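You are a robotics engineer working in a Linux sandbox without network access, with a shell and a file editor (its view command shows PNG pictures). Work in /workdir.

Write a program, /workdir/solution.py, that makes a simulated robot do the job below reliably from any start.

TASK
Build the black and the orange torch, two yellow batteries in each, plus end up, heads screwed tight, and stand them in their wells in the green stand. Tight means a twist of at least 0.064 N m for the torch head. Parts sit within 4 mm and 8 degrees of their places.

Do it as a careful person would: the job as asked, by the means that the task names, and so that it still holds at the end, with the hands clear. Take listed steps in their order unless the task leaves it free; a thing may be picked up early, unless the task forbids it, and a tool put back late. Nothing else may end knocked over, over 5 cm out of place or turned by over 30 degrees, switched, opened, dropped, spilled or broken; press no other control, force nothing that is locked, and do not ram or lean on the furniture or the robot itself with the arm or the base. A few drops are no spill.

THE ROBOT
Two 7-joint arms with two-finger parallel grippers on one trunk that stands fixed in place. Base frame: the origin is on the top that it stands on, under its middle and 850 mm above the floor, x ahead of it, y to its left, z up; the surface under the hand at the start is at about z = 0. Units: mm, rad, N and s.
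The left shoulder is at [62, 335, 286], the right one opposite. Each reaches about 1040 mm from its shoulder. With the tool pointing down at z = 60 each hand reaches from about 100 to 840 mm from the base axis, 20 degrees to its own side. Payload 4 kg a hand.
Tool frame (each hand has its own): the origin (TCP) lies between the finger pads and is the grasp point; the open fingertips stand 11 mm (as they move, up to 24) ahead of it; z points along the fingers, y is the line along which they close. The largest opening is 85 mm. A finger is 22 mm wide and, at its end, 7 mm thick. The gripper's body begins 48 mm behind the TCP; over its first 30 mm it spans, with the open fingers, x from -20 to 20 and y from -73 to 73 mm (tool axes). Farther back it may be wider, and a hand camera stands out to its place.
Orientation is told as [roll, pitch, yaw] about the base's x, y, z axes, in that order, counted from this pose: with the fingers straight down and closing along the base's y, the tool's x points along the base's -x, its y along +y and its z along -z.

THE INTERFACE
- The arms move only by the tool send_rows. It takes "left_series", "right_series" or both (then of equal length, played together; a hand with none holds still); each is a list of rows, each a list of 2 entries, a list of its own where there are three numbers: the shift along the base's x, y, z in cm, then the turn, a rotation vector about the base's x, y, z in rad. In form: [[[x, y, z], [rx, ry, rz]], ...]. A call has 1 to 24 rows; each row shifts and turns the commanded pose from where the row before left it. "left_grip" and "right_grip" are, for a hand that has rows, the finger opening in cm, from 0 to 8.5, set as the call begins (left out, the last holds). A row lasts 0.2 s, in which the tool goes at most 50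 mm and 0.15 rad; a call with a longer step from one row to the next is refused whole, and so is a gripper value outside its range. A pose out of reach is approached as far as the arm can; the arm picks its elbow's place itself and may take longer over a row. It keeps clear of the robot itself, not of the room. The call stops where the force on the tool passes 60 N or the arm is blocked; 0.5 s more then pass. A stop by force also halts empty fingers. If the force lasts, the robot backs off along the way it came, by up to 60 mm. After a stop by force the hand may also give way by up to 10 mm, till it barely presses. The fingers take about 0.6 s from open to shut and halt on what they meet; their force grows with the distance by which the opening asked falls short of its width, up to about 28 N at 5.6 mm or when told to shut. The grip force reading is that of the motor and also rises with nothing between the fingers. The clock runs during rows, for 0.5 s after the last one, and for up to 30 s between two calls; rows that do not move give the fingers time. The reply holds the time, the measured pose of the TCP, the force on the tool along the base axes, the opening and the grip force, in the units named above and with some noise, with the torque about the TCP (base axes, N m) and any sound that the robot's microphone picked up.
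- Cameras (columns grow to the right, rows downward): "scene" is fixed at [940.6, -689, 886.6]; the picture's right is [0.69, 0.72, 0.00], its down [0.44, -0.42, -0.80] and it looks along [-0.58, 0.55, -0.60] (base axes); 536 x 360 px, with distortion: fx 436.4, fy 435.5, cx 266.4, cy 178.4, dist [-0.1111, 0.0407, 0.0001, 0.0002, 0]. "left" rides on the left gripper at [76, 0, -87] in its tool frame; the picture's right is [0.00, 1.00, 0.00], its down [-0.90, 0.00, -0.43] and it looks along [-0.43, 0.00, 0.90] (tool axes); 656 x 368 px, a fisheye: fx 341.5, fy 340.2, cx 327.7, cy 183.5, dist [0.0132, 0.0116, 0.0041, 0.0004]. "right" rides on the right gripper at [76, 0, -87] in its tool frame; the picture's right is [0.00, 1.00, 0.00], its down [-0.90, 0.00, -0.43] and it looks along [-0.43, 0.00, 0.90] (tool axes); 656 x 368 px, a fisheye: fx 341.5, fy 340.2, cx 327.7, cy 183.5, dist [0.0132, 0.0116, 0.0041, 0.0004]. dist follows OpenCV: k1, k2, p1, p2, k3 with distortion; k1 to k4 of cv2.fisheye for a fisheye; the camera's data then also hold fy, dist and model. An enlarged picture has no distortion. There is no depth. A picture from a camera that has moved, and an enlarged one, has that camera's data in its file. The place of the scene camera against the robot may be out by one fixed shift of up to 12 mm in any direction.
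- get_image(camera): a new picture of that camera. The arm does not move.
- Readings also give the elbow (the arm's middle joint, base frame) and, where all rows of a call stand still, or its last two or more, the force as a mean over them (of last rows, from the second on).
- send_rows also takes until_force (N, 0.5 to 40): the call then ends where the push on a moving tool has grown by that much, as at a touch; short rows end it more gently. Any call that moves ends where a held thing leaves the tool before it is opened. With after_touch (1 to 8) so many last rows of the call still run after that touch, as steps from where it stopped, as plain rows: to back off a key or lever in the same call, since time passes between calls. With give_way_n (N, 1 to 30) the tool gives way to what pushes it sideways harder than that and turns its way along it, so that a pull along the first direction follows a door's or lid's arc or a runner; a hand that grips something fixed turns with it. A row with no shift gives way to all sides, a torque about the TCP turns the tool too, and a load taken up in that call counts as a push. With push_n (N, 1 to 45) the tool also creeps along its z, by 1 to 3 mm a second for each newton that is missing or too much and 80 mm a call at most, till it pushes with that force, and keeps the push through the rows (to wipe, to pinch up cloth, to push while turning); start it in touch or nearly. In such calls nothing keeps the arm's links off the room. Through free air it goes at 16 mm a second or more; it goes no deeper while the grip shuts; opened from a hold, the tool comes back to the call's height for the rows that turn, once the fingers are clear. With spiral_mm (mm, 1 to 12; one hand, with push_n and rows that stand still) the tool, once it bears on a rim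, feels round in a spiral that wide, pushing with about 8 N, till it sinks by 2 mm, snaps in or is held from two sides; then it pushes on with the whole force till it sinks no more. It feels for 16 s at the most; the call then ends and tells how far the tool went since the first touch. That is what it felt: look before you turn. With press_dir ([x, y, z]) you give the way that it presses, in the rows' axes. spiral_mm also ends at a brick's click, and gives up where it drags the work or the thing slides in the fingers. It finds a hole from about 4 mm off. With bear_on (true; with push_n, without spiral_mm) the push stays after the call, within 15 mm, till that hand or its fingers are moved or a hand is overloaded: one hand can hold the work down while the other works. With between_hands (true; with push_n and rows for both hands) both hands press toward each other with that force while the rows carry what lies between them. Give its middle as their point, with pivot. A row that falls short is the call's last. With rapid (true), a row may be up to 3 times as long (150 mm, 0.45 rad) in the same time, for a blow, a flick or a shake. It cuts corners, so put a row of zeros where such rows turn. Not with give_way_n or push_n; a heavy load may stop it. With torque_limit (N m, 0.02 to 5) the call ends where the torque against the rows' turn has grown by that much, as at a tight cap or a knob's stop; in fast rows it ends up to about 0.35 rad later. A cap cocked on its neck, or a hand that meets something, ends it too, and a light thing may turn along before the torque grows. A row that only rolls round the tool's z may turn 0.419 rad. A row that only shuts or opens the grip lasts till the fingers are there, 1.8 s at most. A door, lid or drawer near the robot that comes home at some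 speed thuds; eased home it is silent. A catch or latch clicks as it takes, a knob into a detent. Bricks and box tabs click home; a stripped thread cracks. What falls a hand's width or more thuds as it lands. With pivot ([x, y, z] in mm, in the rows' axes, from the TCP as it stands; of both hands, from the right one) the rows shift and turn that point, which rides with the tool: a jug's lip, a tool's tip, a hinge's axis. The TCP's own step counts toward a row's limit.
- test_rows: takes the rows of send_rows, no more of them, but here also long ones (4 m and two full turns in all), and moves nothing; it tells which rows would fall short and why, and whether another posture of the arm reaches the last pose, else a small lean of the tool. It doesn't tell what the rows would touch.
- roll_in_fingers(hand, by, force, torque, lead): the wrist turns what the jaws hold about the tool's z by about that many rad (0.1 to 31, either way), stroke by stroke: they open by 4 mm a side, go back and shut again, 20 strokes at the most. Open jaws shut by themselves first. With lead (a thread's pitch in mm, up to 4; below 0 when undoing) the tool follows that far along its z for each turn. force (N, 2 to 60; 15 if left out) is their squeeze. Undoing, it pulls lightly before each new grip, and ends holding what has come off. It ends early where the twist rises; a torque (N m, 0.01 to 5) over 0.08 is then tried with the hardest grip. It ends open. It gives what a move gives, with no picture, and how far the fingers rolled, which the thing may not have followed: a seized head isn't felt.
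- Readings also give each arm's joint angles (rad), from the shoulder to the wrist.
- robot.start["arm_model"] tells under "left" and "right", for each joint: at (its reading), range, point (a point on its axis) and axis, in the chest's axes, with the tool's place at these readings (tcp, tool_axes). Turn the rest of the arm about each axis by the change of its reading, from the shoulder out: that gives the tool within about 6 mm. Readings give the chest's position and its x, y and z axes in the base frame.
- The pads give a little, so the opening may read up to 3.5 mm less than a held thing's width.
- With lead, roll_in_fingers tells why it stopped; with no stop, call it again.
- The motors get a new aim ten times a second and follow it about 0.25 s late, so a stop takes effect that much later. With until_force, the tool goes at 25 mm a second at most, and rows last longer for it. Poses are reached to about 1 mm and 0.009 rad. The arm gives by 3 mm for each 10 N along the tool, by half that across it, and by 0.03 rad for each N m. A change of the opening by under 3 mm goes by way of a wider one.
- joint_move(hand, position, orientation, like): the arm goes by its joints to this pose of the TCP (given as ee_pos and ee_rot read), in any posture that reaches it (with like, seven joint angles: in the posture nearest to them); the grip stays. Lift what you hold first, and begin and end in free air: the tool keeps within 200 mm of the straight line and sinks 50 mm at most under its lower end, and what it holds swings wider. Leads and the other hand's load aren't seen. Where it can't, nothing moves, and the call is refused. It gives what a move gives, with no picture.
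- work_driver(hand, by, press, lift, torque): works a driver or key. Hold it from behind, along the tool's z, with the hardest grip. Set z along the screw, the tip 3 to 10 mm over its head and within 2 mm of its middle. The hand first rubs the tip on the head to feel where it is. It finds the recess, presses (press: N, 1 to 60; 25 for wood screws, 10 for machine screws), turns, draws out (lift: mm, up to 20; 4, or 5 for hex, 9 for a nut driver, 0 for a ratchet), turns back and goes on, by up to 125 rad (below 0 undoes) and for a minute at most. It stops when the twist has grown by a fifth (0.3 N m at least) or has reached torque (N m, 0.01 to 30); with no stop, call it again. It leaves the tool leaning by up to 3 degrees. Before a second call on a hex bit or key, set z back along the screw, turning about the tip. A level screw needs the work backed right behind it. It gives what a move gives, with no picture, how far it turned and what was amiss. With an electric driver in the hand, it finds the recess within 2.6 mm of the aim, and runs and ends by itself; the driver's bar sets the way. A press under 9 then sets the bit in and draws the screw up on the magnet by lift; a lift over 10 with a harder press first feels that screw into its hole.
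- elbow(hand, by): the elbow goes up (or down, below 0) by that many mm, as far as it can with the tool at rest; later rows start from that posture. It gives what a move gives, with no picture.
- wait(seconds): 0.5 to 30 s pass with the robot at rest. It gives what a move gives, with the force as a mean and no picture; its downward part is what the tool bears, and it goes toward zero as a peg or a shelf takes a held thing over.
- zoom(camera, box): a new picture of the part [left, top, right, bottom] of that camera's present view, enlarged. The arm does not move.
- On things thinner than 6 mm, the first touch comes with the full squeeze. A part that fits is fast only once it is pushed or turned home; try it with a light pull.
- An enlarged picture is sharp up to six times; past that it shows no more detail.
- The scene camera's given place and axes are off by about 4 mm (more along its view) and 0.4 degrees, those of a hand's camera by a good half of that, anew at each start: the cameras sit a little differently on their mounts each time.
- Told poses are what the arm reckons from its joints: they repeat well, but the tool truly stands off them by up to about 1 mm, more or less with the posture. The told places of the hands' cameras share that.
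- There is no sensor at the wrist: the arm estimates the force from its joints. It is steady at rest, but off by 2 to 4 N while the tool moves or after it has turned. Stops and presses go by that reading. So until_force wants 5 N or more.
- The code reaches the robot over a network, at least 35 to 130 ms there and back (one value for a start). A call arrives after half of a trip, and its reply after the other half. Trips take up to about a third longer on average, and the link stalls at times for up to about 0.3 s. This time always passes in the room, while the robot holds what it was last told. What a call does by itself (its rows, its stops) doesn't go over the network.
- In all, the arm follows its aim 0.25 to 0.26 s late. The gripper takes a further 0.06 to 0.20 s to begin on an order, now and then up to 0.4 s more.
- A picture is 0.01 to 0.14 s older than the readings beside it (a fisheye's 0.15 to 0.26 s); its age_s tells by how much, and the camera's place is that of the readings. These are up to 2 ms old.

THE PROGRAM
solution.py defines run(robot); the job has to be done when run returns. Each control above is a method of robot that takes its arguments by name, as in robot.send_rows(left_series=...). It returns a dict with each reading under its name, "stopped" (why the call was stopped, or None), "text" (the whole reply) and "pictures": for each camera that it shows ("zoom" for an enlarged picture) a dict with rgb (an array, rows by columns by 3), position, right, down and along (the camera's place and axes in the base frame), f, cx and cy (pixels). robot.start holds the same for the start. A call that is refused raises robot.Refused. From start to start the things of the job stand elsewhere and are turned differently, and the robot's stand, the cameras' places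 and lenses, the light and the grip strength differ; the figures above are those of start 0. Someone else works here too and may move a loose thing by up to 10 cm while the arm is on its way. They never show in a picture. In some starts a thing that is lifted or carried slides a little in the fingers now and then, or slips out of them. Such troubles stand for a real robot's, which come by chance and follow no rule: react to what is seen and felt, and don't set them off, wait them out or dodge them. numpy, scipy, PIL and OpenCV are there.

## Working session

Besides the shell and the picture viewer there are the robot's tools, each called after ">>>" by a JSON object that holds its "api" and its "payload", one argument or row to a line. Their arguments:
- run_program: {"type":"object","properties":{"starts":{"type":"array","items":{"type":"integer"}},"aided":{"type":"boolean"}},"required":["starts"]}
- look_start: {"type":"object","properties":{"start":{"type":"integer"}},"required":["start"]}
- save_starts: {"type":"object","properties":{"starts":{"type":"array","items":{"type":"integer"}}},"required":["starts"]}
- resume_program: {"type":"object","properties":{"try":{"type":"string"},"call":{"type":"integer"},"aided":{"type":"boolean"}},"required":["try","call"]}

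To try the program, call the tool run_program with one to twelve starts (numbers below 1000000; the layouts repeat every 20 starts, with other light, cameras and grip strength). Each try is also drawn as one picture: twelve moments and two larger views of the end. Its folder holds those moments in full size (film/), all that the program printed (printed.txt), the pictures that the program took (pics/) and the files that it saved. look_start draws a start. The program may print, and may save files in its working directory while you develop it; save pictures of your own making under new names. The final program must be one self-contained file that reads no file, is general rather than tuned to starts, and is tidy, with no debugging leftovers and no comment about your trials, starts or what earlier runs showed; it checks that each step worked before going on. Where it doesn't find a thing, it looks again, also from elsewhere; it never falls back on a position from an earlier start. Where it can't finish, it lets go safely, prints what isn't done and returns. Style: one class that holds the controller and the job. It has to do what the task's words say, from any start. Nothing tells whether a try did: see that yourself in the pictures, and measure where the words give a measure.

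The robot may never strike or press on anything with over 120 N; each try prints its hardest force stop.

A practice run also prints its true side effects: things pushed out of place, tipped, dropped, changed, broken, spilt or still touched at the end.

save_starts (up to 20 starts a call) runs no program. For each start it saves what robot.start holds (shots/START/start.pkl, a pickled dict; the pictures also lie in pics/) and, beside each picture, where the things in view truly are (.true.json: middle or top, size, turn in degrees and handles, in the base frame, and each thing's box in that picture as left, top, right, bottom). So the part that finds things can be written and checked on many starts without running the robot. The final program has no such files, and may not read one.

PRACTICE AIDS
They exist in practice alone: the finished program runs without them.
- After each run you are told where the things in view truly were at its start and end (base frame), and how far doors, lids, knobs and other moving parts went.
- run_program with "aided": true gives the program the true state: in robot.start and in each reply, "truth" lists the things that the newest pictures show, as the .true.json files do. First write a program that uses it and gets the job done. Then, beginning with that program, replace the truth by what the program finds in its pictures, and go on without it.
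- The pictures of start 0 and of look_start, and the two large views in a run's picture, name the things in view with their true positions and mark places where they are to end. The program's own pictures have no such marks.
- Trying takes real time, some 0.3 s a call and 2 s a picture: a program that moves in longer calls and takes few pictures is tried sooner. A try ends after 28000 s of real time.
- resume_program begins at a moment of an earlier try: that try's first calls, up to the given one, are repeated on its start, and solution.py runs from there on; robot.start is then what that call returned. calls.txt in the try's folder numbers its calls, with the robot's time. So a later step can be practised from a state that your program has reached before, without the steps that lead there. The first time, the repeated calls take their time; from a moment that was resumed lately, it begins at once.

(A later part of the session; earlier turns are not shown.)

```bash
cd /workdir && cat src/e_job.py src/f_run.py
```

```text
    # Handling

    @staticmethod
    def grasp_poses(part, tilts):
        """Tool poses all round a part that grip it near its top, each with its tilt against the part's axis.

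        With a tilt above zero the camera sees the part more from the side.
        """
        tilt, toward = np.repeat(tilts, 24)[:, None], np.tile(around(part.axis, 24), (len(tilts), 1))
        axes = frame(-part.axis * np.cos(tilt) - toward * np.sin(tilt), toward * np.cos(tilt) - part.axis * np.sin(tilt))
        tip = fingertip(2 * part.radius)
        positions = part.top - (FINGER_REACH - tip * np.cos(tilt) - 11 * np.abs(np.sin(tilt))) * part.axis
        floor = min(part.top[2], part.foot[2]) - part.radius * norm(part.axis[:2])
        lowest = positions[:, 2] + tip * axes[:, 2, 2] - 11 * np.abs(axes[:, 2, 0])
        positions[:, 2] += np.maximum(floor + 2.5 - lowest, 0)
        fair = (axes[:, 2, 2] < -0.4) & (np.abs(axes[:, 2, 1]) < (0.1 if part.lying else 0.2))
        return positions[fair], axes[fair], tilt[fair, 0]

    def plan_grasp(self, part, seat, hands=HANDS, tilts=np.radians(np.arange(-90, 91, 15))):
        """The best grasp; if it may be, one with which the hand can take the part straight to the seat."""
        options = []
        for hand in hands:
            for by_top, end in ((True, part), (False, replace(part, top=part.foot, axis=-part.axis))):
                positions, axes, tilt = self.grasp_poses(end, tilts)
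                costs = np.minimum(np.abs(tilt) * 4, 5) + 3 * ((-1.1 < tilt) & (tilt < -0.4))
                costs += self.effort(hand, positions, axes)
                for play in (20.0, 10.0):
                    opening = 2 * part.radius + play
                    gaps = [self.room(hand, positions + rise * part.way_out, axes, opening, [part])
                            for rise in (0, 15, max(70, part.sunk + 35))]
                    total = costs + (20 - play) / 5 + np.maximum(20 - np.minimum(gaps[1], gaps[2] - 10), 0) / 4
                    options += [(total[i], abs(tilt[i]), by_top, Grasp(hand, positions[i], axes[i], opening, by_top))
                                for i in np.flatnonzero(np.min(gaps, axis=0) > 0.5)]
        axial = replace(part, top=np.zeros(3), axis=-UP, key=None)
        onward = {hand: self.seat_poses(OTHER[hand], axial, seat)[2].min() if seat else np.inf for hand in hands}
        least, best = np.inf, None
        for cost, tilt, by_top, grasp in sorted(options, key=lambda option: option[0]):
            if cost > least:
                break
            if not by_top:
                cost += 9 + min(onward[grasp.hand], 8) if tilt < 1.1 else np.inf
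            elif seat:
                further = self.seat_poses(grasp.hand, part.gripped(grasp.position, grasp.axes), seat)[2].min()
                grasp.direct = bool(np.isfinite(further))
                cost += further if grasp.direct or tilt > 1.1 else 8
            if cost < least:
                least, best = cost, grasp
        if best is None:
            raise Trouble(f'no hand can grip the {part}')
        return best

    def seat_poses(self, hand, hold, seat):
        """Tool poses that bring the held part's foot to the mouth of a seat, and their costs (inf: it can't be)."""
        keys = around(seat.axis, 24) if seat.key is None or hold.key is None else seat.key[None]
        positions, axes = hold.tool_poses(seat.top + hold.length * seat.axis, seat.axis, keys)
        opening = 2 * hold.radius + 16
        things = [part for part in self.parts if part.top is not None and norm(part.top - seat.top) < 10]
        gaps = [self.room(hand, positions - depth * seat.axis, axes, opening, things) for depth in (seat.depth - 14, -40)]
        costs = self.strain(hand, positions + 40 * seat.axis, axes) + np.maximum(30 - gaps[1], 0) / 10
        return positions, axes, np.where(np.min(gaps, axis=0) > 6, costs, np.inf)

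    def approach(self, part, seat, **limits):
        """Sets the open fingers of a fitting hand about a part. Returns the hand."""
        if part.top is None:
            self.search([part])
        try:
            grasp = self.plan_grasp(part, seat, **limits)
        except Trouble:
            if not part.sunk:
                part.missed.append(part.middle)
                part.lose()
            raise
        hand = grasp.hand
        self.park(OTHER[hand])
        self.grip(hand, grasp.opening)
        self.hover(hand, grasp.position + 70 * part.way_out, grasp.axes, part.outline, part.top, part.axis)
        self.examine(hand, part)
        self.park(OTHER[hand])
        grasp = self.plan_grasp(part, seat, hands=[hand], **limits)
        above = grasp.position + (2 * part.radius + 8 if part.lying else FINGER_REACH + 9) * part.way_out
        self.grip(hand, grasp.opening)
        self.go(hand, above, grasp.axes)
        self.settle(hand, above, grasp.axes, part.way_out)
        for _ in range(2):
            if not self.line(hand, grasp.position, grasp.axes, step=4, until_force=7):
                return hand
        if norm(self.position(hand) - grasp.position) > 3:
            self.move(hand, above + 20 * part.way_out)
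            raise Trouble(f'the {hand} hand met something beside the {part}')
        return hand

    def take(self, hand, part, pose):
        """Shuts the fingers on a part at this pose. Returns whether they hold it."""
        self.grip(hand, 0)
        if not -6 < self.opening(hand) - 2 * part.radius < 3:
            self.grip(hand, 2 * part.radius + 20)
            return False
        hold = pose.gripped(self.position(hand), self.axes(hand))
        self.held[hand], self.hold[hand] = part, replace(hold, top=hold.top * [1, 0, 1], axis=unit(hold.axis * [1, 0, 1]))
        return True

    def pick(self, part, seat):
        hand = self.approach(part, seat)
        held = self.take(hand, part, part)
        self.shift(hand, (part.sunk + 35) * part.way_out, step=12)
        if not held:
            raise Trouble(f'the {hand} hand missed the {part}')

    def meeting(self, giver):
        """Poses of both hands at which the part that one holds by its foot can pass to the other."""
        taker, hold = OTHER[giver], self.hold[giver]
        tops = np.array([[x, y, z] for x in (260.0, 320, 380) for y in (-70, 0, 70) for z in (190, 260, 330)])
        directions = unit([[x, SIDE[taker], z] for x in (-0.6, -0.3, 0, 0.3, 0.6) for z in (-0.5, 0, 0.5)])
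        poses = [(*hold.tool_poses(top, axis, around(axis, 12)), np.tile(top, (12, 1)), np.tile(axis, (12, 1)))
                 for top in tops for axis in directions]
        positions, axes, tops, directions = (np.concatenate(column * 2) for column in zip(*poses))
        taking = frame(-directions, axes[:, :, 1] * np.repeat([1, -1], len(axes) // 2)[:, None])
        stops = [(giver, positions, axes), (giver, positions - 80 * axes[:, :, 2], axes), (taker, tops, taking),
                 (taker, tops + 90 * directions, taking)]
        ease = np.min([np.minimum(self.reach_margin(*stop), 100 * (ROLL_LIMIT - np.abs(self.roll(*stop))))
                       for stop in stops], axis=0)
        best = np.argsort(tops[:, 2] / 30 - np.minimum(ease, 35))[:200]
        gaps = np.min([self.room(hand, p[best], a[best], 65) for hand, p, a in stops], axis=0)
        if gaps.max() < 15:
            raise Trouble('the hands cannot meet')
        index = best[np.argmax(gaps >= min(30, gaps.max()))]
        return positions[index], axes[index], taking[index]

    def hand_over(self, giver):
        """Passes a part that is held by its foot to the other hand, which takes it by its top."""
        taker, part = OTHER[giver], self.held[giver]
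        position, axes, taking = self.meeting(giver)
        self.park(taker)
        self.go(giver, position, axes)
        self.grip(taker, 2 * part.radius + 22)
        pose = self.load(giver)
        self.go(taker, pose.top + 170 * pose.axis, taking)
        try:
            self.move(taker, pose.top + 65 * pose.axis, taking)
            self.check_hold(giver)
            view = self.close_up(taker, pose.top, pose.radius + 22)
            plane = square_to(pose.axis)
            top = match(view, pose.outline, [(pose.top, pose.axis, grid(*(16 * plane), step=1.2))], 1.2)[1]
            found = fit([view], pose.outline, top, pose.axis, np.vstack([20 * plane, 3 * pose.axis]), 0.06 * plane,
                        reaches=(2.5, 1.5, 0.8, 0.5))
            if found.share < 0.45:
                raise Trouble(f'the {part} does not show in the {giver} hand')
            pose = replace(pose, top=found.top, axis=found.axis)
            taking = frame(-pose.axis, taking[:, 0])
            goal = pose.top - (FINGER_REACH - fingertip(2 * part.radius)) * pose.axis
            self.settle(taker, goal + 32 * pose.axis, taking, pose.axis)
            self.line(taker, goal, taking, step=4, until_force=7)
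            self.check_hold(giver)
            if norm(self.position(taker) - goal) > 4 or not self.take(taker, part, pose):
                raise Trouble(f'the {taker} hand missed the {part}')
        except Trouble:
            self.shift(taker, -110 * self.axes(taker)[:, 2])
            raise
        self.release(giver, 22)
        self.shift(giver, -80 * self.axes(giver)[:, 2])
        self.park(giver)

    def depth(self, hand, seat):
        """How deep the foot of the held part is in a seat."""
        return (seat.top - self.load(hand).foot) @ seat.axis

    def lower(self, hand, seat, depth):
        """Lowers the held part gently along a seat's axis, until it is that deep or bears. Returns how deep it is."""
        reached = [self.depth(hand, seat)] * 2
        while self.line(hand, self.position(hand) - (depth - reached[-1]) * seat.axis, step=2, until_force=5):
            reached.append(self.depth(hand, seat))
            if reached[-1] > seat.depth - 2 or reached[-1] < reached[-3 if reached[-1] > 20 else -2] + 1.5:
                break
        return self.depth(hand, seat)

    def feel_in(self, hand, seat):
        """Feels round on the rim of a seat, pushing lightly, until the held part sinks in."""
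        self.call('send_rows', **{hand + '_series': [STILL] * 3}, push_n=4, spiral_mm=4, press_dir=(-seat.axis).tolist())
        self.check_hold(hand)

    def align(self, hand, seat, height):
        """Sets the held part in line with a seat, its foot that high over the mouth."""
        hold = self.hold[hand]
        axes = swing(self.load(hand).axis, seat.axis) @ self.axes(hand)
        if seat.key is not None:
            axes = turn(seat.axis * angle_about(seat.axis, axes @ hold.key, seat.key)) @ axes
        mouth = seat.top - axes @ hold.foot
        self.go(hand, mouth + 28 * seat.axis, axes)
        self.settle(hand, mouth + height * seat.axis, axes, seat.axis)

    def insert(self, hand, seat):
        """Puts the held part into a seat and lets it go."""
        part = self.held[hand]
        self.park(OTHER[hand])
        positions, axes, costs = self.seat_poses(hand, self.hold[hand], seat)
        best = np.argmin(costs + self.effort(hand, positions, axes))
        self.hover(hand, positions[best] + 38 * seat.axis, axes[best], OUTLINES[seat.outline], seat.top, seat.axis)
        if not self.gauge(hand) or (seat.key is not None and self.hold[hand].key is None):
            raise Trouble(f'it does not show how the {part} sits in the hand')
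        view = dict(self.close_up(hand, seat.top, 36), cover=self.load(hand).spheres())
        found = fit_standing(view, OUTLINES[seat.outline], seat.top, seat.axis, 4.5)
        if found.share < 0.4:
            raise Trouble(f'the {seat.outline} is not to be seen')
        seat.top = found.top
        self.align(hand, seat, 6)
        goal = seat.depth + 1.5 * seat.firm
        depth = self.lower(hand, seat, goal)
        for _ in range(2):
            if depth < seat.depth - (1 if seat.firm else 4):
                self.feel_in(hand, seat)
                depth = self.depth(hand, seat)
                if 3 < depth < seat.depth - 2:
                    depth = self.lower(hand, seat, goal)
        if depth < seat.depth - (2.8 if seat.firm else 8):
            self.shift(hand, (depth + 30) * seat.axis, step=12)
            raise Trouble(f'the {part} did not go into the {seat.outline}')
        self.release(hand)
        self.shift(hand, 45 * seat.axis, step=20)

    def set_down(self, hand, seat=None):
        """Stands the held part on a free spot of the bench from which a hand can take it straight to the seat."""
        part = self.held[hand]
        spots = grid([240, 0, 0], [0, 330, 0], step=30) + [330, 30, 0]
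        probes = np.concatenate([spots, np.zeros((len(spots), 1))], axis=1)[:, None]
        free = np.minimum(box_gaps(probes, np.vstack([self.boxes, MOUNTS])), sphere_gaps(probes, np.concatenate(self.loose_spheres())))
        away = norm(aside(spots - self.position(hand), UP))
        if seat:
            away += norm(aside(spots - seat.top, UP))
        for index in np.argsort(away / 8 - np.minimum(free, 75))[:80]:
            place = Seat(None, spots[index], UP, 0.0, True)
            positions, axes, costs = self.seat_poses(hand, self.hold[hand], place)
            standing = Part(part.colour, part.kind, place.top + part.length * UP)
            try:
                if free[index] > 40 and np.isfinite(costs).any() and (not seat or self.plan_grasp(standing, seat).direct):
                    break
            except Trouble:
                continue
        else:
            raise Trouble(f'there is no room to set the {part} down')
        self.park(OTHER[hand])
        self.go(hand, positions + 38 * UP, axes, costs + self.effort(hand, positions, axes))
        self.align(hand, place, 8 if self.gauge(hand) else 26)
        self.lower(hand, place, 4)
        standing = self.load(hand)
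        part.top, part.axis, part.key, part.sunk = standing.foot * [1, 1, 0] + part.length * UP, UP, standing.key, 0.0
        self.release(hand, 20)
        self.shift(hand, 45 * UP, step=20)

    def bring(self, part, seat, seated):
        """Takes a part to a seat, turning it over or regripping it as needed, until seated() sees it there."""
        tries, in_doubt = 0, False
        for _ in range(14):
            hand = self.holder(part)
            try:
                if hand is None and in_doubt:
                    in_doubt = False
                    if seated():
                        return
                elif hand is None:
                    tries = 0
                    self.pick(part, seat)
                elif norm(self.hold[hand].foot) < norm(self.hold[hand].top):
                    self.hand_over(hand)
                elif tries < 2 and np.isfinite(self.seat_poses(hand, self.hold[hand], seat)[2]).any():
                    tries, in_doubt = tries + 1, True
                    self.insert(hand, seat)
                else:
                    in_doubt = False
                    self.set_down(hand, seat)
            except Missing:
                raise
            except Trouble as trouble:
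                print(trouble)
        raise Trouble(f'the {part} could not be put into the {seat.outline}')

    # The job

    def survey(self):
        """Finds the furniture and the parts, and works out how the cameras sit."""
        self.find_stand()
        loose = [Part('yellow', 'battery') for _ in range(4)] + [Part('orange', 'barrel'), Part('orange', 'head')]
        barrel = Part('black', 'barrel', self.tube.top + (122 - TUBE_DEPTH) * self.tube.axis, self.tube.axis, sunk=TUBE_DEPTH)
        self.parts = loose + [barrel, Part('black', 'head', self.nest, -UP)]
        self.search(loose)
        error = self.calibrate('right', 'orange well', self.wells['orange'].top, UP)[0].top - self.wells['orange'].top
        for well in self.wells.values():
            well.top = well.top + error
        found, views = self.calibrate('left', 'black rim', barrel.top, barrel.axis)
        barrel.top, barrel.axis = found.top, found.axis
        tabs = [tab for tab in (find_tab(view, found.top, found.axis) for view in views) if tab is not None]
        if not tabs:
            raise Trouble("the black barrel's switch is not to be seen")
        self.tube.top, self.tube.axis = found.top - (122 - TUBE_DEPTH) * found.axis, found.axis
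        self.tube.key = across(np.median(tabs, axis=0), found.axis)

    def part(self, colour, kind):
        return next(part for part in self.parts if (part.colour, part.kind) == (colour, kind))

    def mount_barrel(self, colour):
        barrel = self.part(colour, 'barrel')
        if not barrel.sunk:
            self.bring(barrel, self.tube, lambda: self.sits(barrel, self.tube, TUBE_DEPTH))

    def load_batteries(self, colour):
        barrel = self.part(colour, 'barrel')
        for count in (1, 2):
            batteries = [part for part in self.parts if part.kind == 'battery']
            battery = min(batteries, key=lambda part: np.inf if part.top is None else norm(part.top - barrel.top))

            def loaded():
                if self.count_batteries(barrel) == count:
                    return True
                battery.lose(battery.near if battery.top is None else barrel.top)
                return False

            self.bring(battery, Seat(colour + ' rim', barrel.top, barrel.axis, 50 - FINGER_REACH - 3, False), loaded)
            self.parts.remove(battery)

    def fit_head(self, colour):
        barrel, head = self.part(colour, 'barrel'), self.part(colour, 'head')
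        rim = Seat(colour + ' rim', barrel.top, barrel.axis, 7.4, True)
        for _ in range(3):
            if not head.sunk:
                self.bring(head, rim, lambda: self.sits(head, rim, rim.depth))
            try:
                self.screw(head, rim)
            except Trouble as trouble:
                print(trouble)
                continue
            self.parts.remove(barrel)
            head.kind, head.top, head.sunk = 'torch', aside(head.top - rim.top, rim.axis) + rim.top + 20 * rim.axis, TUBE_DEPTH
            return
        raise Trouble(f'the {head} could not be screwed on')

    def screw(self, head, rim):
        """Turns the head until the twist rises after the thread's full turn, and tries that twist once more."""
        hand = self.approach(head, None, tilts=np.zeros(1))
        self.grip(hand, 0)
        for _ in range(5 if self.opening(hand) > 2 * head.radius - 6 else 0):
            reply = self.call('roll_in_fingers', hand=hand, by=7.5, force=20, torque=TWIST, lead=2.6)
            rolled, rose = reply['fingers rolled'], 'twist' in str(reply['stopped'])
            head.turned += rolled
            if rose and head.turned > 4 and rolled < 0.3:
                self.shift(hand, 45 * head.axis, step=20)
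                return
            if rose and head.turned <= 4:
                self.call('roll_in_fingers', hand=hand, by=-head.turned - 1, force=20, lead=-2.6)
                head.turned = 0.0
            if head.turned == 0 or not rose:
                self.grip(hand, 0)
                self.feel_in(hand, rim)
        self.grip(hand, 2 * head.radius + 20)
        self.shift(hand, 45 * head.axis, step=20)
        raise Trouble(f'the {head} does not screw tight')

    def stand(self, colour):
        torch, well = self.part(colour, 'torch'), self.wells[colour]
        self.bring(torch, well, lambda: self.sits(torch, well, well.depth))

    def withdraw(self):
        """Sets down what a hand still holds, and takes both hands clear."""
        for hand in HANDS:
            try:
                if self.held[hand]:
                    self.set_down(hand)
            except Trouble as trouble:
                print(trouble)
        for hand in HANDS:
            try:
                self.park(hand)
            except Trouble as trouble:
                print(trouble)

    def work(self):
        steps = [('find the parts', self.survey, ())]
        for colour in ('black', 'orange'):
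            steps += [(f'put the {colour} barrel in the tube', self.mount_barrel, (colour,)),
                      (f'load the {colour} barrel', self.load_batteries, (colour,)),
                      (f'screw on the {colour} head', self.fit_head, (colour,)),
                      (f'stand the {colour} torch in its well', self.stand, (colour,))]
        try:
            while steps:
                steps[0][1](*steps[0][2])
                steps.pop(0)
            print('Both torches are built and stand in their wells.')
        except Trouble as trouble:
            print(f'Stopped: {trouble}. Not done: ' + '; '.join(step[0] for step in steps) + '.')
        self.withdraw()


def run(robot):
    TorchBuilder(robot).work()
```

```bash
cd /workdir; cat mk.sh mkdev.sh lg.sh st.sh mockall.sh; cat dev/dbg2.py dev/r0.py; ls dev runs; nproc
```

```text
cat src/a_head.py src/b_vision.py src/c_control.py src/d_find.py src/e_job.py > core.py
cat core.py src/f_run.py > final.py
sh mk.sh; cat core.py dev/dbg2.py dev/${1:-r0}.py > solution.py; python3 -c "import solution"
# lg.sh run [from] [to] : log without motion lines
f=$(ls -d runs/$1*)/log.txt
[ -f $f ] || f=$(dirname $f)/printed.txt
awk -v a=${2:-0} -v b=${3:-99999} '{ if (substr($1,1,1)=="#") n=substr($1,2)+0; if (n>=a && n<=b) print }' $f
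# st.sh run [from] [to]: step lines only
sh lg.sh $1 $2 $3 | grep -v '^#[0-9]* t[0-9]*         ' | cut -c1-170
export OMP_NUM_THREADS=1 OPENBLAS_NUM_THREADS=1; (python3 dev/mock.py 0 1 2 3 4 5 6 7 8 9 > /tmp/m1.txt 2>&1 & python3 dev/mock.py 10 11 12 13 14 15 16 17 18 19 > /tmp/m2.txt 2>&1; wait); cat /tmp/m1.txt /tmp/m2.txt | grep -v "^Both" | uniq -c | cut -c1-220


# ---- development only ----
import pickle, time as _time, traceback, os
np.set_printoptions(precision=2, suppress=True, linewidth=200)
B = None
class _P(pickle.Pickler):
    def persistent_id(self, o): return o.__name__ if o is Part or o is Seat else None
class _U(pickle.Unpickler):
    def persistent_load(self, n): return globals()[n]
_print = print; _LOG = []; _SAID = []
def _write(*a):
    if not _LOG: _LOG.append(open('log.txt', 'w'))
    _print(*a, file=_LOG[0], flush=True)
def print(*a):
    _write(*a); _SAID.append(f'#{B.n} ' + ' '.join(map(str, a))[:400])
def log(*a):
    _write(f'#{B.n} t{B.state.get("clock", 0):.0f}', *a)
def draw(view, outline, top, axis, im=None, col=(255, 0, 255)):
    im = view['rgb'].copy() if im is None else im
    for p in contour_in(view, outline, top, axis)[1]:
        cv2.circle(im, (int(p[0] * 16), int(p[1] * 16)), 16, col, -1, cv2.LINE_AA, 4)
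    return im
_fit = fit; FITS = []
def fit(views, outline, top, axis, *a, **k):
    f = _fit(views, outline, top, axis, *a, **k)
    name = next(n for n, o in OUTLINES.items() if o is outline)
    if not B.quiet or f.share > .45:
        log(f'      fit {name} top {f.top} axis {f.axis.round(3)} share {f.share:.2f} n {f.count}')
        B.k += 1; FITS.append((B.n, name, f.top, f.axis, f.share, len(views)))
        im = draw(views[0], outline, f.top, f.axis)
        cv2.putText(im, f'{B.n} {name} {f.share:.2f}', (5, 25), 0, .8, (255, 0, 0), 2)
        cv2.imwrite(f'f{B.n:03d}_{B.k:03d}.jpg', im[..., ::-1])
    return f
class Dev(TorchBuilder):
    n = 0; k = 0; quiet = False; verbose = True; nest_level = 0
    def call(self, control, **a):
        self.n += 1
        try:
            r = super().call(control, **a)
        except Trouble as t:
            log('REFUSED', control, t); raise
        l = self.state
        if 'truth' in r and control in ('zoom', 'get_image'):
            self.truths[self.n] = r['truth']
        if control not in ('zoom', 'get_image'):
            for h in [h for h in HANDS if h + '_series' in a or a.get('hand') == h] or HANDS:
                log(f"        {control[:4]} {h[0]} n{len(a.get(h+'_series',[]))} p{l[h+'_ee_pos']} F{l[h+'_wrist_force']} w{l[h+'_grip_width']} g{l[h+'_grasp_force']} e{norm(self.posture(h,self.position(h),self.axes(h)[:,2])[0]-l[h+'_elbow']):.0f} q{np.round(l[h+'_joint angles'],1).tolist() if len(a.get(h+'_series',[0]*9))>3 else ''}",
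                    {k: v for k, v in a.items() if 'series' not in k and k not in ('hand', 'press_dir', 'position', 'orientation', 'like')} or '', ('STOP ' + l['stopped']) if l['stopped'] else '')
            ex = [x for x in r['text'].split('\n') if not x.startswith(('clock', 'left_', 'right_', 'chest', 'left joints allow', 'right joints allow', 'stopped'))]
            ex = [x for x in ex if not x.startswith('hardest')]
            if ex: log('        >>', ex)
            if any('leant' in x or 'struck' in x for x in ex): print(ex)
        return r
    def make_view(self, camera, picture):
        v = super().make_view(camera, picture)
        self.views[self.n] = {k: x for k, x in v.items() if k not in ('planes', 'rgb')}
        if self.n: cv2.imwrite(f'v{self.n:03d}.png', v['rgb'][..., ::-1])
        return v
    def recognise(self, *a):
        self.quiet = True
        try: return super().recognise(*a)
        finally: self.quiet = False
    def snap(self, tag):
        d = {k: v for k, v in self.__dict__.items() if k not in ('robot', 'views', 'truths')}
        d['state'] = {k: v for k, v in d['state'].items() if k != 'pictures'}
        d['camera'] = {c: {k: x for k, x in v.items() if k != 'planes'} for c, v in d['camera'].items()}
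        with open(f's{self.n:03d}_{tag}.pkl', 'wb') as f: _P(f).dump(d)
def _short(x):
    if isinstance(x, Part): return f'<{x} {x.top} {x.axis}>'
    if isinstance(x, Seat): return f'<seat {x.outline} {x.top}>'
    if isinstance(x, Grasp): return f'<grasp {x.hand} {x.position} z{x.axes[:,2]} x{x.axes[:,0]} o{x.opening} {x.direct}>'
    if isinstance(x, Fit): return f'<fit {x.top} {x.axis.round(3)} {x.share:.2f} m{x.mount.round(4)}>'
    if isinstance(x, (list, tuple)): return '[' + ' '.join(map(_short, x[:8])) + ']'
    if isinstance(x, dict) or callable(x): return '.'
    if isinstance(x, np.ndarray): return str(x) if x.size < 4 else '..'
    return f'{x:.2f}' if isinstance(x, float) else str(x)
def _wrap(name, snap=False):
    inner = getattr(Dev, name)
    def f(self, *a, **k):
        if snap: self.snap(name)
        log(' ' * self.nest_level + name, *map(_short, a)); self.nest_level += 1
        try:
            r = inner(self, *a, **k)
            if r is not None: log(' ' * self.nest_level + '=', _short(r))
            if name == 'gauge': log(' ' * self.nest_level + 'hold', _short(self.hold[a[0]]), self.hold[a[0]].key)
            if name == 'examine': log(' ' * self.nest_level + 'key', a[1].key)
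            if name == 'calibrate': log('camera', self.camera[a[0]]['eye'])
            return r
        finally: self.nest_level -= 1
    setattr(Dev, name, f)
for _n in ('mount_barrel', 'load_batteries', 'fit_head', 'stand', 'bring'): _wrap(_n, True)
for _n in ('spot_wells calibrate search recognise examine confirm sits count_batteries gauge plan_grasp take pick hand_over lower '
           'feel_in insert set_down screw withdraw').split(): _wrap(_n)
def begin(robot, snap=None):
    global B
    Dev.views = {}; Dev.truths = {}
    if snap:
        B = Dev.__new__(Dev); B.__dict__.update(_U(open(snap, 'rb')).load()); B.robot = robot; B.nest_level = 0
        B.state = {**B.state, **robot.start}
    else:
        B = Dev(robot)
    return B
def finish():
    pickle.dump((B.views, B.truths, FITS), open('views.pkl', 'wb'))
    log('END cpu', round(_time.process_time()))
    _print('\n'.join(x[:90] if len(_SAID) > 4 and 'Traceback' not in x else x for x in (_SAID if len(_SAID) < 9 else _SAID[:5] + _SAID[-3:])))
def run(robot):
    b = begin(robot)
    try:
        b.work()
    except Exception:
        print(traceback.format_exc())
    finish()
dev:
cal.py
cal2.py
core_old.py
dbg.py
dbg2.py
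e1.py
e2.py
e3.py
e4.py
e5.py
e6.py
e7.py
e8.py
ex.py
lib.py
mock.py
off.py
ortho.py
r0.py
r1.py
rect.py
reg.pkl
reg1.py
reg2.py
t1.py
t10.py
t11.py
t12.py
t13.py
t14.py
t15.py
t2.py
t3.py
t4.py
t5.py
t6.py
t7.py
t8.py
t9.py

runs:
002_start9
003_start0
004_start0
005_start0
006_start0
007_start20
008_start20
009_start20
010_start20
011_start15
012_start21
013_start21
013_start22
013_start35
014_start40
014_start41
014_start42
014_start43
014_start44
014_start45
014_start46
014_start47
014_start48
014_start49
014_start50
014_start51
015_start50
016_start50
017_start52
017_start53
017_start54
017_start55
017_start56
017_start57
017_start58
017_start59
017_start60
017_start61
017_start64
017_start65
2
```

```bash
cd /workdir && cat dev/off.py; cat dev/t15.py; cat dev/mock*.py | head -250
```

```text
import sys,pickle,glob; sys.path.insert(0,'/workdir')
from core import *
np.set_printoptions(precision=2,suppress=True,linewidth=200)
class Run:
    def __init__(s,k):
        s.d=glob.glob(f'/workdir/runs/{k}*')[0]; x=pickle.load(open(s.d+'/views.pkl','rb')); s.views,s.truths=x[:2]; s.fits=x[2] if len(x)>2 else []
    def view(s,n):
        rgb=cv2.imread(f'{s.d}/v{n:03d}.png')[...,::-1].copy(); return dict(s.views[n],rgb=rgb,planes=colour_planes(rgb))
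def rows(views,outline,top,axis,reach=1.2):
    out=[]
    for row in outline:
        m=[];st=[]
        for v in views:
            if len(contour_in(v,[row],top,axis)[0])==0: continue
            p,n,f,s=edge_points(v,[row],top,axis,reach); m+=list(dot(f-project(v,p),n)/pixels_per_mm(v,top)); st+=list(s)
        m=np.array(m); out.append(f'{row[0]}{row[1]}@{row[2]}: n{len(m)} '+(f'{np.median(m):+.2f} ±{np.median(abs(m-np.median(m))):.2f} s{np.median(st):.2f}' if len(m) else ''))
    return ' | '.join(out)
def draw(view,outline,top,axis,im=None,col=(255,0,255)):
    im=view['rgb'].copy() if im is None else im
    for p in contour_in(view,outline,top,axis)[1]: cv2.circle(im,(int(p[0]*16),int(p[1]*16)),16,col,-1,cv2.LINE_AA,4)
    return im
def sheet(ims,cols,size=500,name='/workdir/v/m.png'):
    ims=[cv2.resize(i,(size,size*i.shape[0]//i.shape[1]),interpolation=cv2.INTER_AREA) for i in ims]; ims=[np.pad(i,((0,size-i.shape[0]),(0,0),(0,0))) for i in ims]; ims+=[0*ims[0]]*(-len(ims)%cols)
    cv2.imwrite(name,np.vstack([np.hstack(ims[i:i+cols]) for i in range(0,len(ims),cols)])[...,::-1])
from off import *
import os,core,re
for d in sorted(glob.glob('/workdir/runs/017_*')+glob.glob('/workdir/runs/014_*')):
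    k=os.path.basename(d); r=Run(k)
    for f in r.fits:
        if f[1]=='orange barrel' and f[4]>.7 and f[3][2]>.9 and f[0] in r.views and f[0] in r.truths:
            v=r.views[f[0]]
            if norm(v['eye']-f[2])>240: continue
            v=r.view(f[0]); t=find_tab(v,f[2],f[3])
            T=r.truths[f[0]]; T=T['things'] if isinstance(T,dict) else T
            mid=f[2]-61*f[3]
            b=[x for x in T if x['name']=='torch barrel' and norm(np.array(x['centre'])-mid)<8]
            if not b or t is None or b[0]['tilt']>20: print(k,f[0],'none',t); continue
            az=np.degrees(np.arctan2(t[1],t[0]))+89.7
            inhand=norm(v['tcp']-f[2])<15
            print(k,f[0],'hand' if inhand else '    ','key err %.1f'%((az-b[0]['yaw']+180)%360-180),'mid err',mid-b[0]['centre'],'share %.2f'%f[4],'key in tool',(t@v['tool']).round(2))
"""kinematic stand-in: checks that the planners find ways on all layouts"""
import sys,pickle,json,time; sys.path.insert(0,'.')
from core import *
import core,warnings; warnings.simplefilter('ignore')
def truth(s):
    seen={}
    for c in ['scene','left','right']:
        for t in json.load(open(f'shots/{s}/pics/000_{c}.true.json'))['things']:
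            seen[(t['name'],tuple(t.get('centre',[])))]=t
    return list(seen.values())
OFF=[(0,0),(50,-100),(50,-150),(0,0),(50,-50),(0,0),(0,0),(50,-100),(0,0),(0,100),(50,50),(0,0),(50,-50),(50,-50),(0,-50),(50,0),(50,-100),(50,-100),(50,-50),(0,0)]
class Rob:
    Refused=ValueError
    def __init__(s,n): s.start=pickle.load(open(f'shots/{n}/start.pkl','rb')); s.t=0; s.n=0
    def send_rows(s,**a):
        b=s.b; out={'stopped':None}; s.n+=1
        for h in HANDS:
            if h+'_series' not in a: continue
            p,R=b.position(h),b.axes(h); q=b.present_roll(h)
            for sh,ro in a[h+'_series']:
                assert norm(np.array(sh))<=5 and norm(np.array(ro))<=.15,(sh,ro)
                p=p+np.array(sh)*10; R=turn(ro)@R; s.t+=.2
                r=b.roll(h,p,R); q=r+2*np.pi*np.round((q-r)/2/np.pi)
                m=b.reach_margin(h,p,R)
                if s.n>4 and (m<-8 or abs(q)>2.95): print('   !! reach',h,p.round(),round(m),round(q,2))
            s.t+=.6
            out[h+'_ee_pos']=p; out[h+'_ee_rot']=Rotation.from_matrix(R@TOOL_DOWN.T).as_euler('xyz')
            out[h+'_joint angles']=[0]*6+[q*b.roll_sign[h]]; out[h+'_elbow']=b.posture(h,p,R[:,2])[0]
            if h+'_grip' in a: out[h+'_grip_width']=a[h+'_grip']*10; s.t+=.8
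        return out
    def roll_in_fingers(s,**a):
        s.k=getattr(s,'k',0)+1; s.t+=20
        return {'fingers rolled':5.6 if s.k%2 else .03,'stopped':'twist'}
    def wait(s,**a): return {'stopped':None}
class M(TorchBuilder):
    log=True
    def __init__(s,n,rng=None):
        r=Rob(n); super().__init__(r); r.b=s; s.n=n; s.rng=rng; s.carries=0; s.notes=[]
    def spot_wells(s,c):
        o=np.array([*OFF[s.n],0]); return np.array([395.5,-268,40])+o,np.array([395.5,-184,40])+o
    def search(s,wanted):
        T=truth(s.n); it=s.lookouts(None); [next(it) for _ in range(4)]
        bs=[t['centre'] for t in T if t['name']=='long life battery']
        while len(bs)<4: bs.append([150,60*len(bs)-120,25]); s.notes.append('fake battery')
        for p in wanted:
            if p.kind=='battery': c=bs.pop()
            elif p.kind=='barrel': c=([t['centre'] for t in T if t['name']=='torch barrel' and t['tilt']<3]+[[200,-50,0]])[0]
            else: c=([t['centre'] for t in T if t['name']=='torch head' and t['centre'][2]<20]+[[150,-150,0]])[0]
            p.top=np.array([c[0],c[1],p.length],float)
    def close_up(s,*a): return None
    def straighten(s,h): pass
    def examine(s,h,p):
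        if p.kind=='barrel' and p.key is None: p.key=around(UP,12)[s.n%12]
    def gauge(s,h): return True
    def count_batteries(s,barrel):
        s.vantage(barrel.top,barrel.axis[None],170); barrel.cnt=getattr(barrel,'cnt',0)+1; return barrel.cnt
    def calibrate(s,hand,name,top,axis):
        try: super().calibrate(hand,name,top,axis)
        except (TypeError,AttributeError): pass
        return Fit(top,axis,1,100,None),[None]
    def take(s,h,part,pose):
        s.state[h+'_grip_width']=2*part.radius; g=s.grip; s.grip=lambda *a:None
        r=super().take(h,part,pose); del s.grip; s.carries+=1
        a=s.hold[h].axis; s.notes.append(f"{str(part)[0]}{part.kind[:3]}:{h[0]}{np.degrees(np.arctan2(-a[0],-a[2])):.0f}"); return r
    def lower(s,h,seat,depth): return super().lower(h,seat,min(depth,seat.depth))
    def set_down(s,h,seat=None): super().set_down(h,seat); s.notes.append('(down)')
class V(dict): pass
core.fit_standing=lambda v,o,top,axis,span,doubt=0: Fit(top,axis,1,100,None)
core.fit_mount=lambda v,t,o,axis: Fit(t[0],axis,1,100,np.zeros(6))
core.fit=lambda v,o,top,axis,*a,**k: Fit(top,axis,1,100,np.zeros(6))
core.match=lambda v,o,g,b:(1,g[0][0],g[0][1])
core.find_tab=lambda v,top,axis: across(np.array([-1,-.15,0]),axis)
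M.close_up=lambda s,c,*a: {}
def cal(s,hand,name,top,axis):
    try: TorchBuilder.calibrate(s,hand,name,top,axis)
    except KeyError: pass
    return Fit(top,axis,1,100,None),[None]
M.calibrate=cal
if __name__=='__main__':
    for n in map(int,sys.argv[1:]):
        t=time.time(); b=M(n); b.work(); print(n,OFF[n],'sim %.0f'%b.robot.t,'calls',b.robot.n,'cpu %.0f'%(time.time()-t),b.carries,' '.join(b.notes),flush=True)
```

```bash
cd /workdir && sh st.sh 017_start60 | tail -90
```

```text
#62 t69    take left <yellow battery [493.44 230.33  50.  ] [-0. -0.  1.]> <yellow battery [493.44 230.33  50.  ] [-0. -0.  1.]>
#64 t71     = False
the left hand missed the yellow battery
#65 t72   pick <yellow battery [493.44 230.33  50.  ] [-0. -0.  1.]> <seat black rim [342.65 263.69 222.39]>
#65 t72    plan_grasp <yellow battery [493.44 230.33  50.  ] [-0. -0.  1.]> <seat black rim [342.65 263.69 222.39]>
#65 t72     = <grasp left [493.44 230.33  51.  ] z[ 0.  0. -1.] x[0.5  0.87 0.  ] o46.0 True>
#66 t73    examine left <yellow battery [493.44 230.33  50.  ] [-0. -0.  1.]>
#67 t73       fit yellow battery top [477.76 215.    49.99] axis [-0. -0.  1.] share 0.10 n 145
#67 t73       fit yellow battery top [505.46 214.73   0.01] axis [ 0.  0. -1.] share 0.00 n 74
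the yellow battery is not where it was
#67 t73   pick <yellow battery None [-0. -0.  1.]> <seat black rim [342.65 263.69 222.39]>
#67 t73    search [<yellow battery None [-0. -0.  1.]>]
#68 t73     recognise left [262. 348.  25.] [<yellow battery None [-0. -0.  1.]>] 16
#69 t73      = False
#74 t84     recognise left [228. 398.  25.] [<yellow battery None [-0. -0.  1.]>] 16
#75 t84      = False
#75 t84     recognise left [234. 370.  25.] [<yellow battery None [-0. -0.  1.]>] 16
#76 t84      = False
#76 t84     recognise left [244. 342.  25.] [<yellow battery None [-0. -0.  1.]>] 16
#77 t84      = False
#77 t84     recognise left [494. 302.  25.] [<yellow battery None [-0. -0.  1.]>] 16
#78 t84       fit yellow battery top [503.45 315.56  49.17] axis [-0. -0.  1.] share 0.93 n 56
#78 t84       fit yellow battery top [499.53 312.66  -0.47] axis [ 0.  0. -1.] share 0.95 n 42
#78 t84      = True
#78 t84    plan_grasp <yellow battery [502.91 315.12  50.  ] [-0. -0.  1.]> <seat black rim [342.65 263.69 222.39]>
#78 t84     = <grasp left [502.91 315.12  51.  ] z[ 0.  0. -1.] x[-0.5  -0.87 -0.  ] o46.0 True>
#79 t88    examine left <yellow battery [502.91 315.12  50.  ] [-0. -0.  1.]>
#80 t88       fit yellow battery top [503.68 315.81  50.  ] axis [-0. -0.  1.] share 0.96 n 137
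#80 t88       fit yellow battery top [502.77 314.27  -0.02] axis [ 0.  0. -1.] share 0.74 n 72
#80 t88     key None
#80 t88    plan_grasp <yellow battery [503.68 315.81  50.  ] [-0. -0.  1.]> <seat black rim [342.65 263.69 222.39]>
#80 t88     = <grasp left [503.68 315.81  51.  ] z[ 0.  0. -1.] x[-0.5  -0.87 -0.  ] o46.0 True>
#83 t92    take left <yellow battery [503.68 315.81  50.  ] [-0. -0.  1.]> <yellow battery [503.68 315.81  50.  ] [-0. -0.  1.]>
#84 t94     = True
the yellow battery slipped from the left hand
#86 t97   pick <yellow battery [503.68 315.81  50.  ] [-0. -0.  1.]> <seat black rim [342.65 263.69 222.39]>
#86 t97    plan_grasp <yellow battery [503.68 315.81  50.  ] [-0. -0.  1.]> <seat black rim [342.65 263.69 222.39]>
#86 t97     = <grasp left [503.68 315.81  51.  ] z[ 0.  0. -1.] x[-0.5  -0.87 -0.  ] o46.0 True>
#88 t100    examine left <yellow battery [503.68 315.81  50.  ] [-0. -0.  1.]>
#89 t100       fit yellow battery top [490.81 325.93  50.  ] axis [-0. -0.  1.] share 0.18 n 139
#89 t100       fit yellow battery top [487.25 330.7    0.  ] axis [ 0.  0. -1.] share 0.22 n 74
the yellow battery is not where it was
#89 t100   pick <yellow battery None [-0. -0.  1.]> <seat black rim [342.65 263.69 222.39]>
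#89 t100    search [<yellow battery None [-0. -0.  1.]>]
#90 t100     recognise left [470. 332.  25.] [<yellow battery None [-0. -0.  1.]>] 16
#91 t100       fit yellow battery top [497.48 320.47  12.3 ] axis [ 0.85 -0.53  0.02] share 0.99 n 122
#91 t100      = True
#91 t100    plan_grasp <yellow battery [497.48 320.47  12.3 ] [ 0.85 -0.53  0.02]> <seat black rim [342.65 263.69 222.39]>
#91 t100     = <grasp left [498.96 319.54  25.57] z[-0.58  0.37 -0.72] x[ 0.61 -0.39 -0.69] o46.0 True>
#94 t106    examine left <yellow battery [497.48 320.47  12.3 ] [ 0.85 -0.53  0.02]>
#95 t106       fit yellow battery top [497.08 320.98  12.74] axis [ 0.85 -0.52  0.01] share 0.66 n 151
#95 t106       fit yellow battery top [448.16 350.96  11.85] axis [-0.85  0.52 -0.01] share 0.99 n 82
#95 t106     key None
#95 t106    plan_grasp <yellow battery [448.16 350.96  11.85] [-0.85  0.52 -0.01]> <seat black rim [342.65 263.69 222.39]>
#95 t106     = <grasp left [458.39 344.7   25.46] z[ 0.01 -0.01 -1.  ] x[ 0.85 -0.52  0.01] o46.0 True>
#100 t114    take left <yellow battery [448.16 350.96  11.85] [-0.85  0.52 -0.01]> <yellow battery [448.16 350.96  11.85] [-0.85  0.52 -0.01]>
#101 t115     = True
#102 t116   insert left <seat black rim [342.65 263.69 222.39]>
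#105 t124    gauge left
#106 t124       fit yellow battery top [348.68 253.28 308.32] axis [ 0.07 -0.12  0.99] share 0.94 n 66
#106 t124     = True
#106 t124     hold <yellow battery [-11.52  -0.16  13.5 ] [-1.  0. -0.]> None
#107 t124       fit black rim top [342.35 263.89 222.44] axis [ 0.07 -0.12  0.99] share 0.00 n 31
the black rim is not to be seen
#107 t124   insert left <seat black rim [342.65 263.69 222.39]>
#108 t125    gauge left
#109 t125       fit yellow battery top [349.12 253.58 309.48] axis [ 0.07 -0.12  0.99] share 0.97 n 66
#109 t125     = True
#109 t125     hold <yellow battery [-11.76  -0.24  13.77] [-1.    0.   -0.01]> None
#110 t125       fit black rim top [344.64 265.84 222.51] axis [ 0.07 -0.12  0.99] share 0.03 n 38
the black rim is not to be seen
#110 t125   set_down left <seat black rim [342.65 263.69 222.39]>
there is no room to set the yellow battery down
#110 t125   set_down left <seat black rim [342.65 263.69 222.39]>
there is no room to set the yellow battery down
#110 t125   set_down left <seat black rim [342.65 263.69 222.39]>
there is no room to set the yellow battery down
#110 t125   set_down left <seat black rim [342.65 263.69 222.39]>
there is no room to set the yellow battery down
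#110 t125   set_down left <seat black rim [342.65 263.69 222.39]>
there is no room to set the yellow battery down
#110 t125   set_down left <seat black rim [342.65 263.69 222.39]>
there is no room to set the yellow battery down
#110 t125   set_down left <seat black rim [342.65 263.69 222.39]>
there is no room to set the yellow battery down
Stopped: the yellow battery could not be put into the black rim. Not done: load the black barrel; screw on the black head; stand the black torch in its well; put the oran
#110 t125 withdraw
#110 t125  set_down left
there is no room to set the yellow battery down
#115 t140 END cpu 14
```

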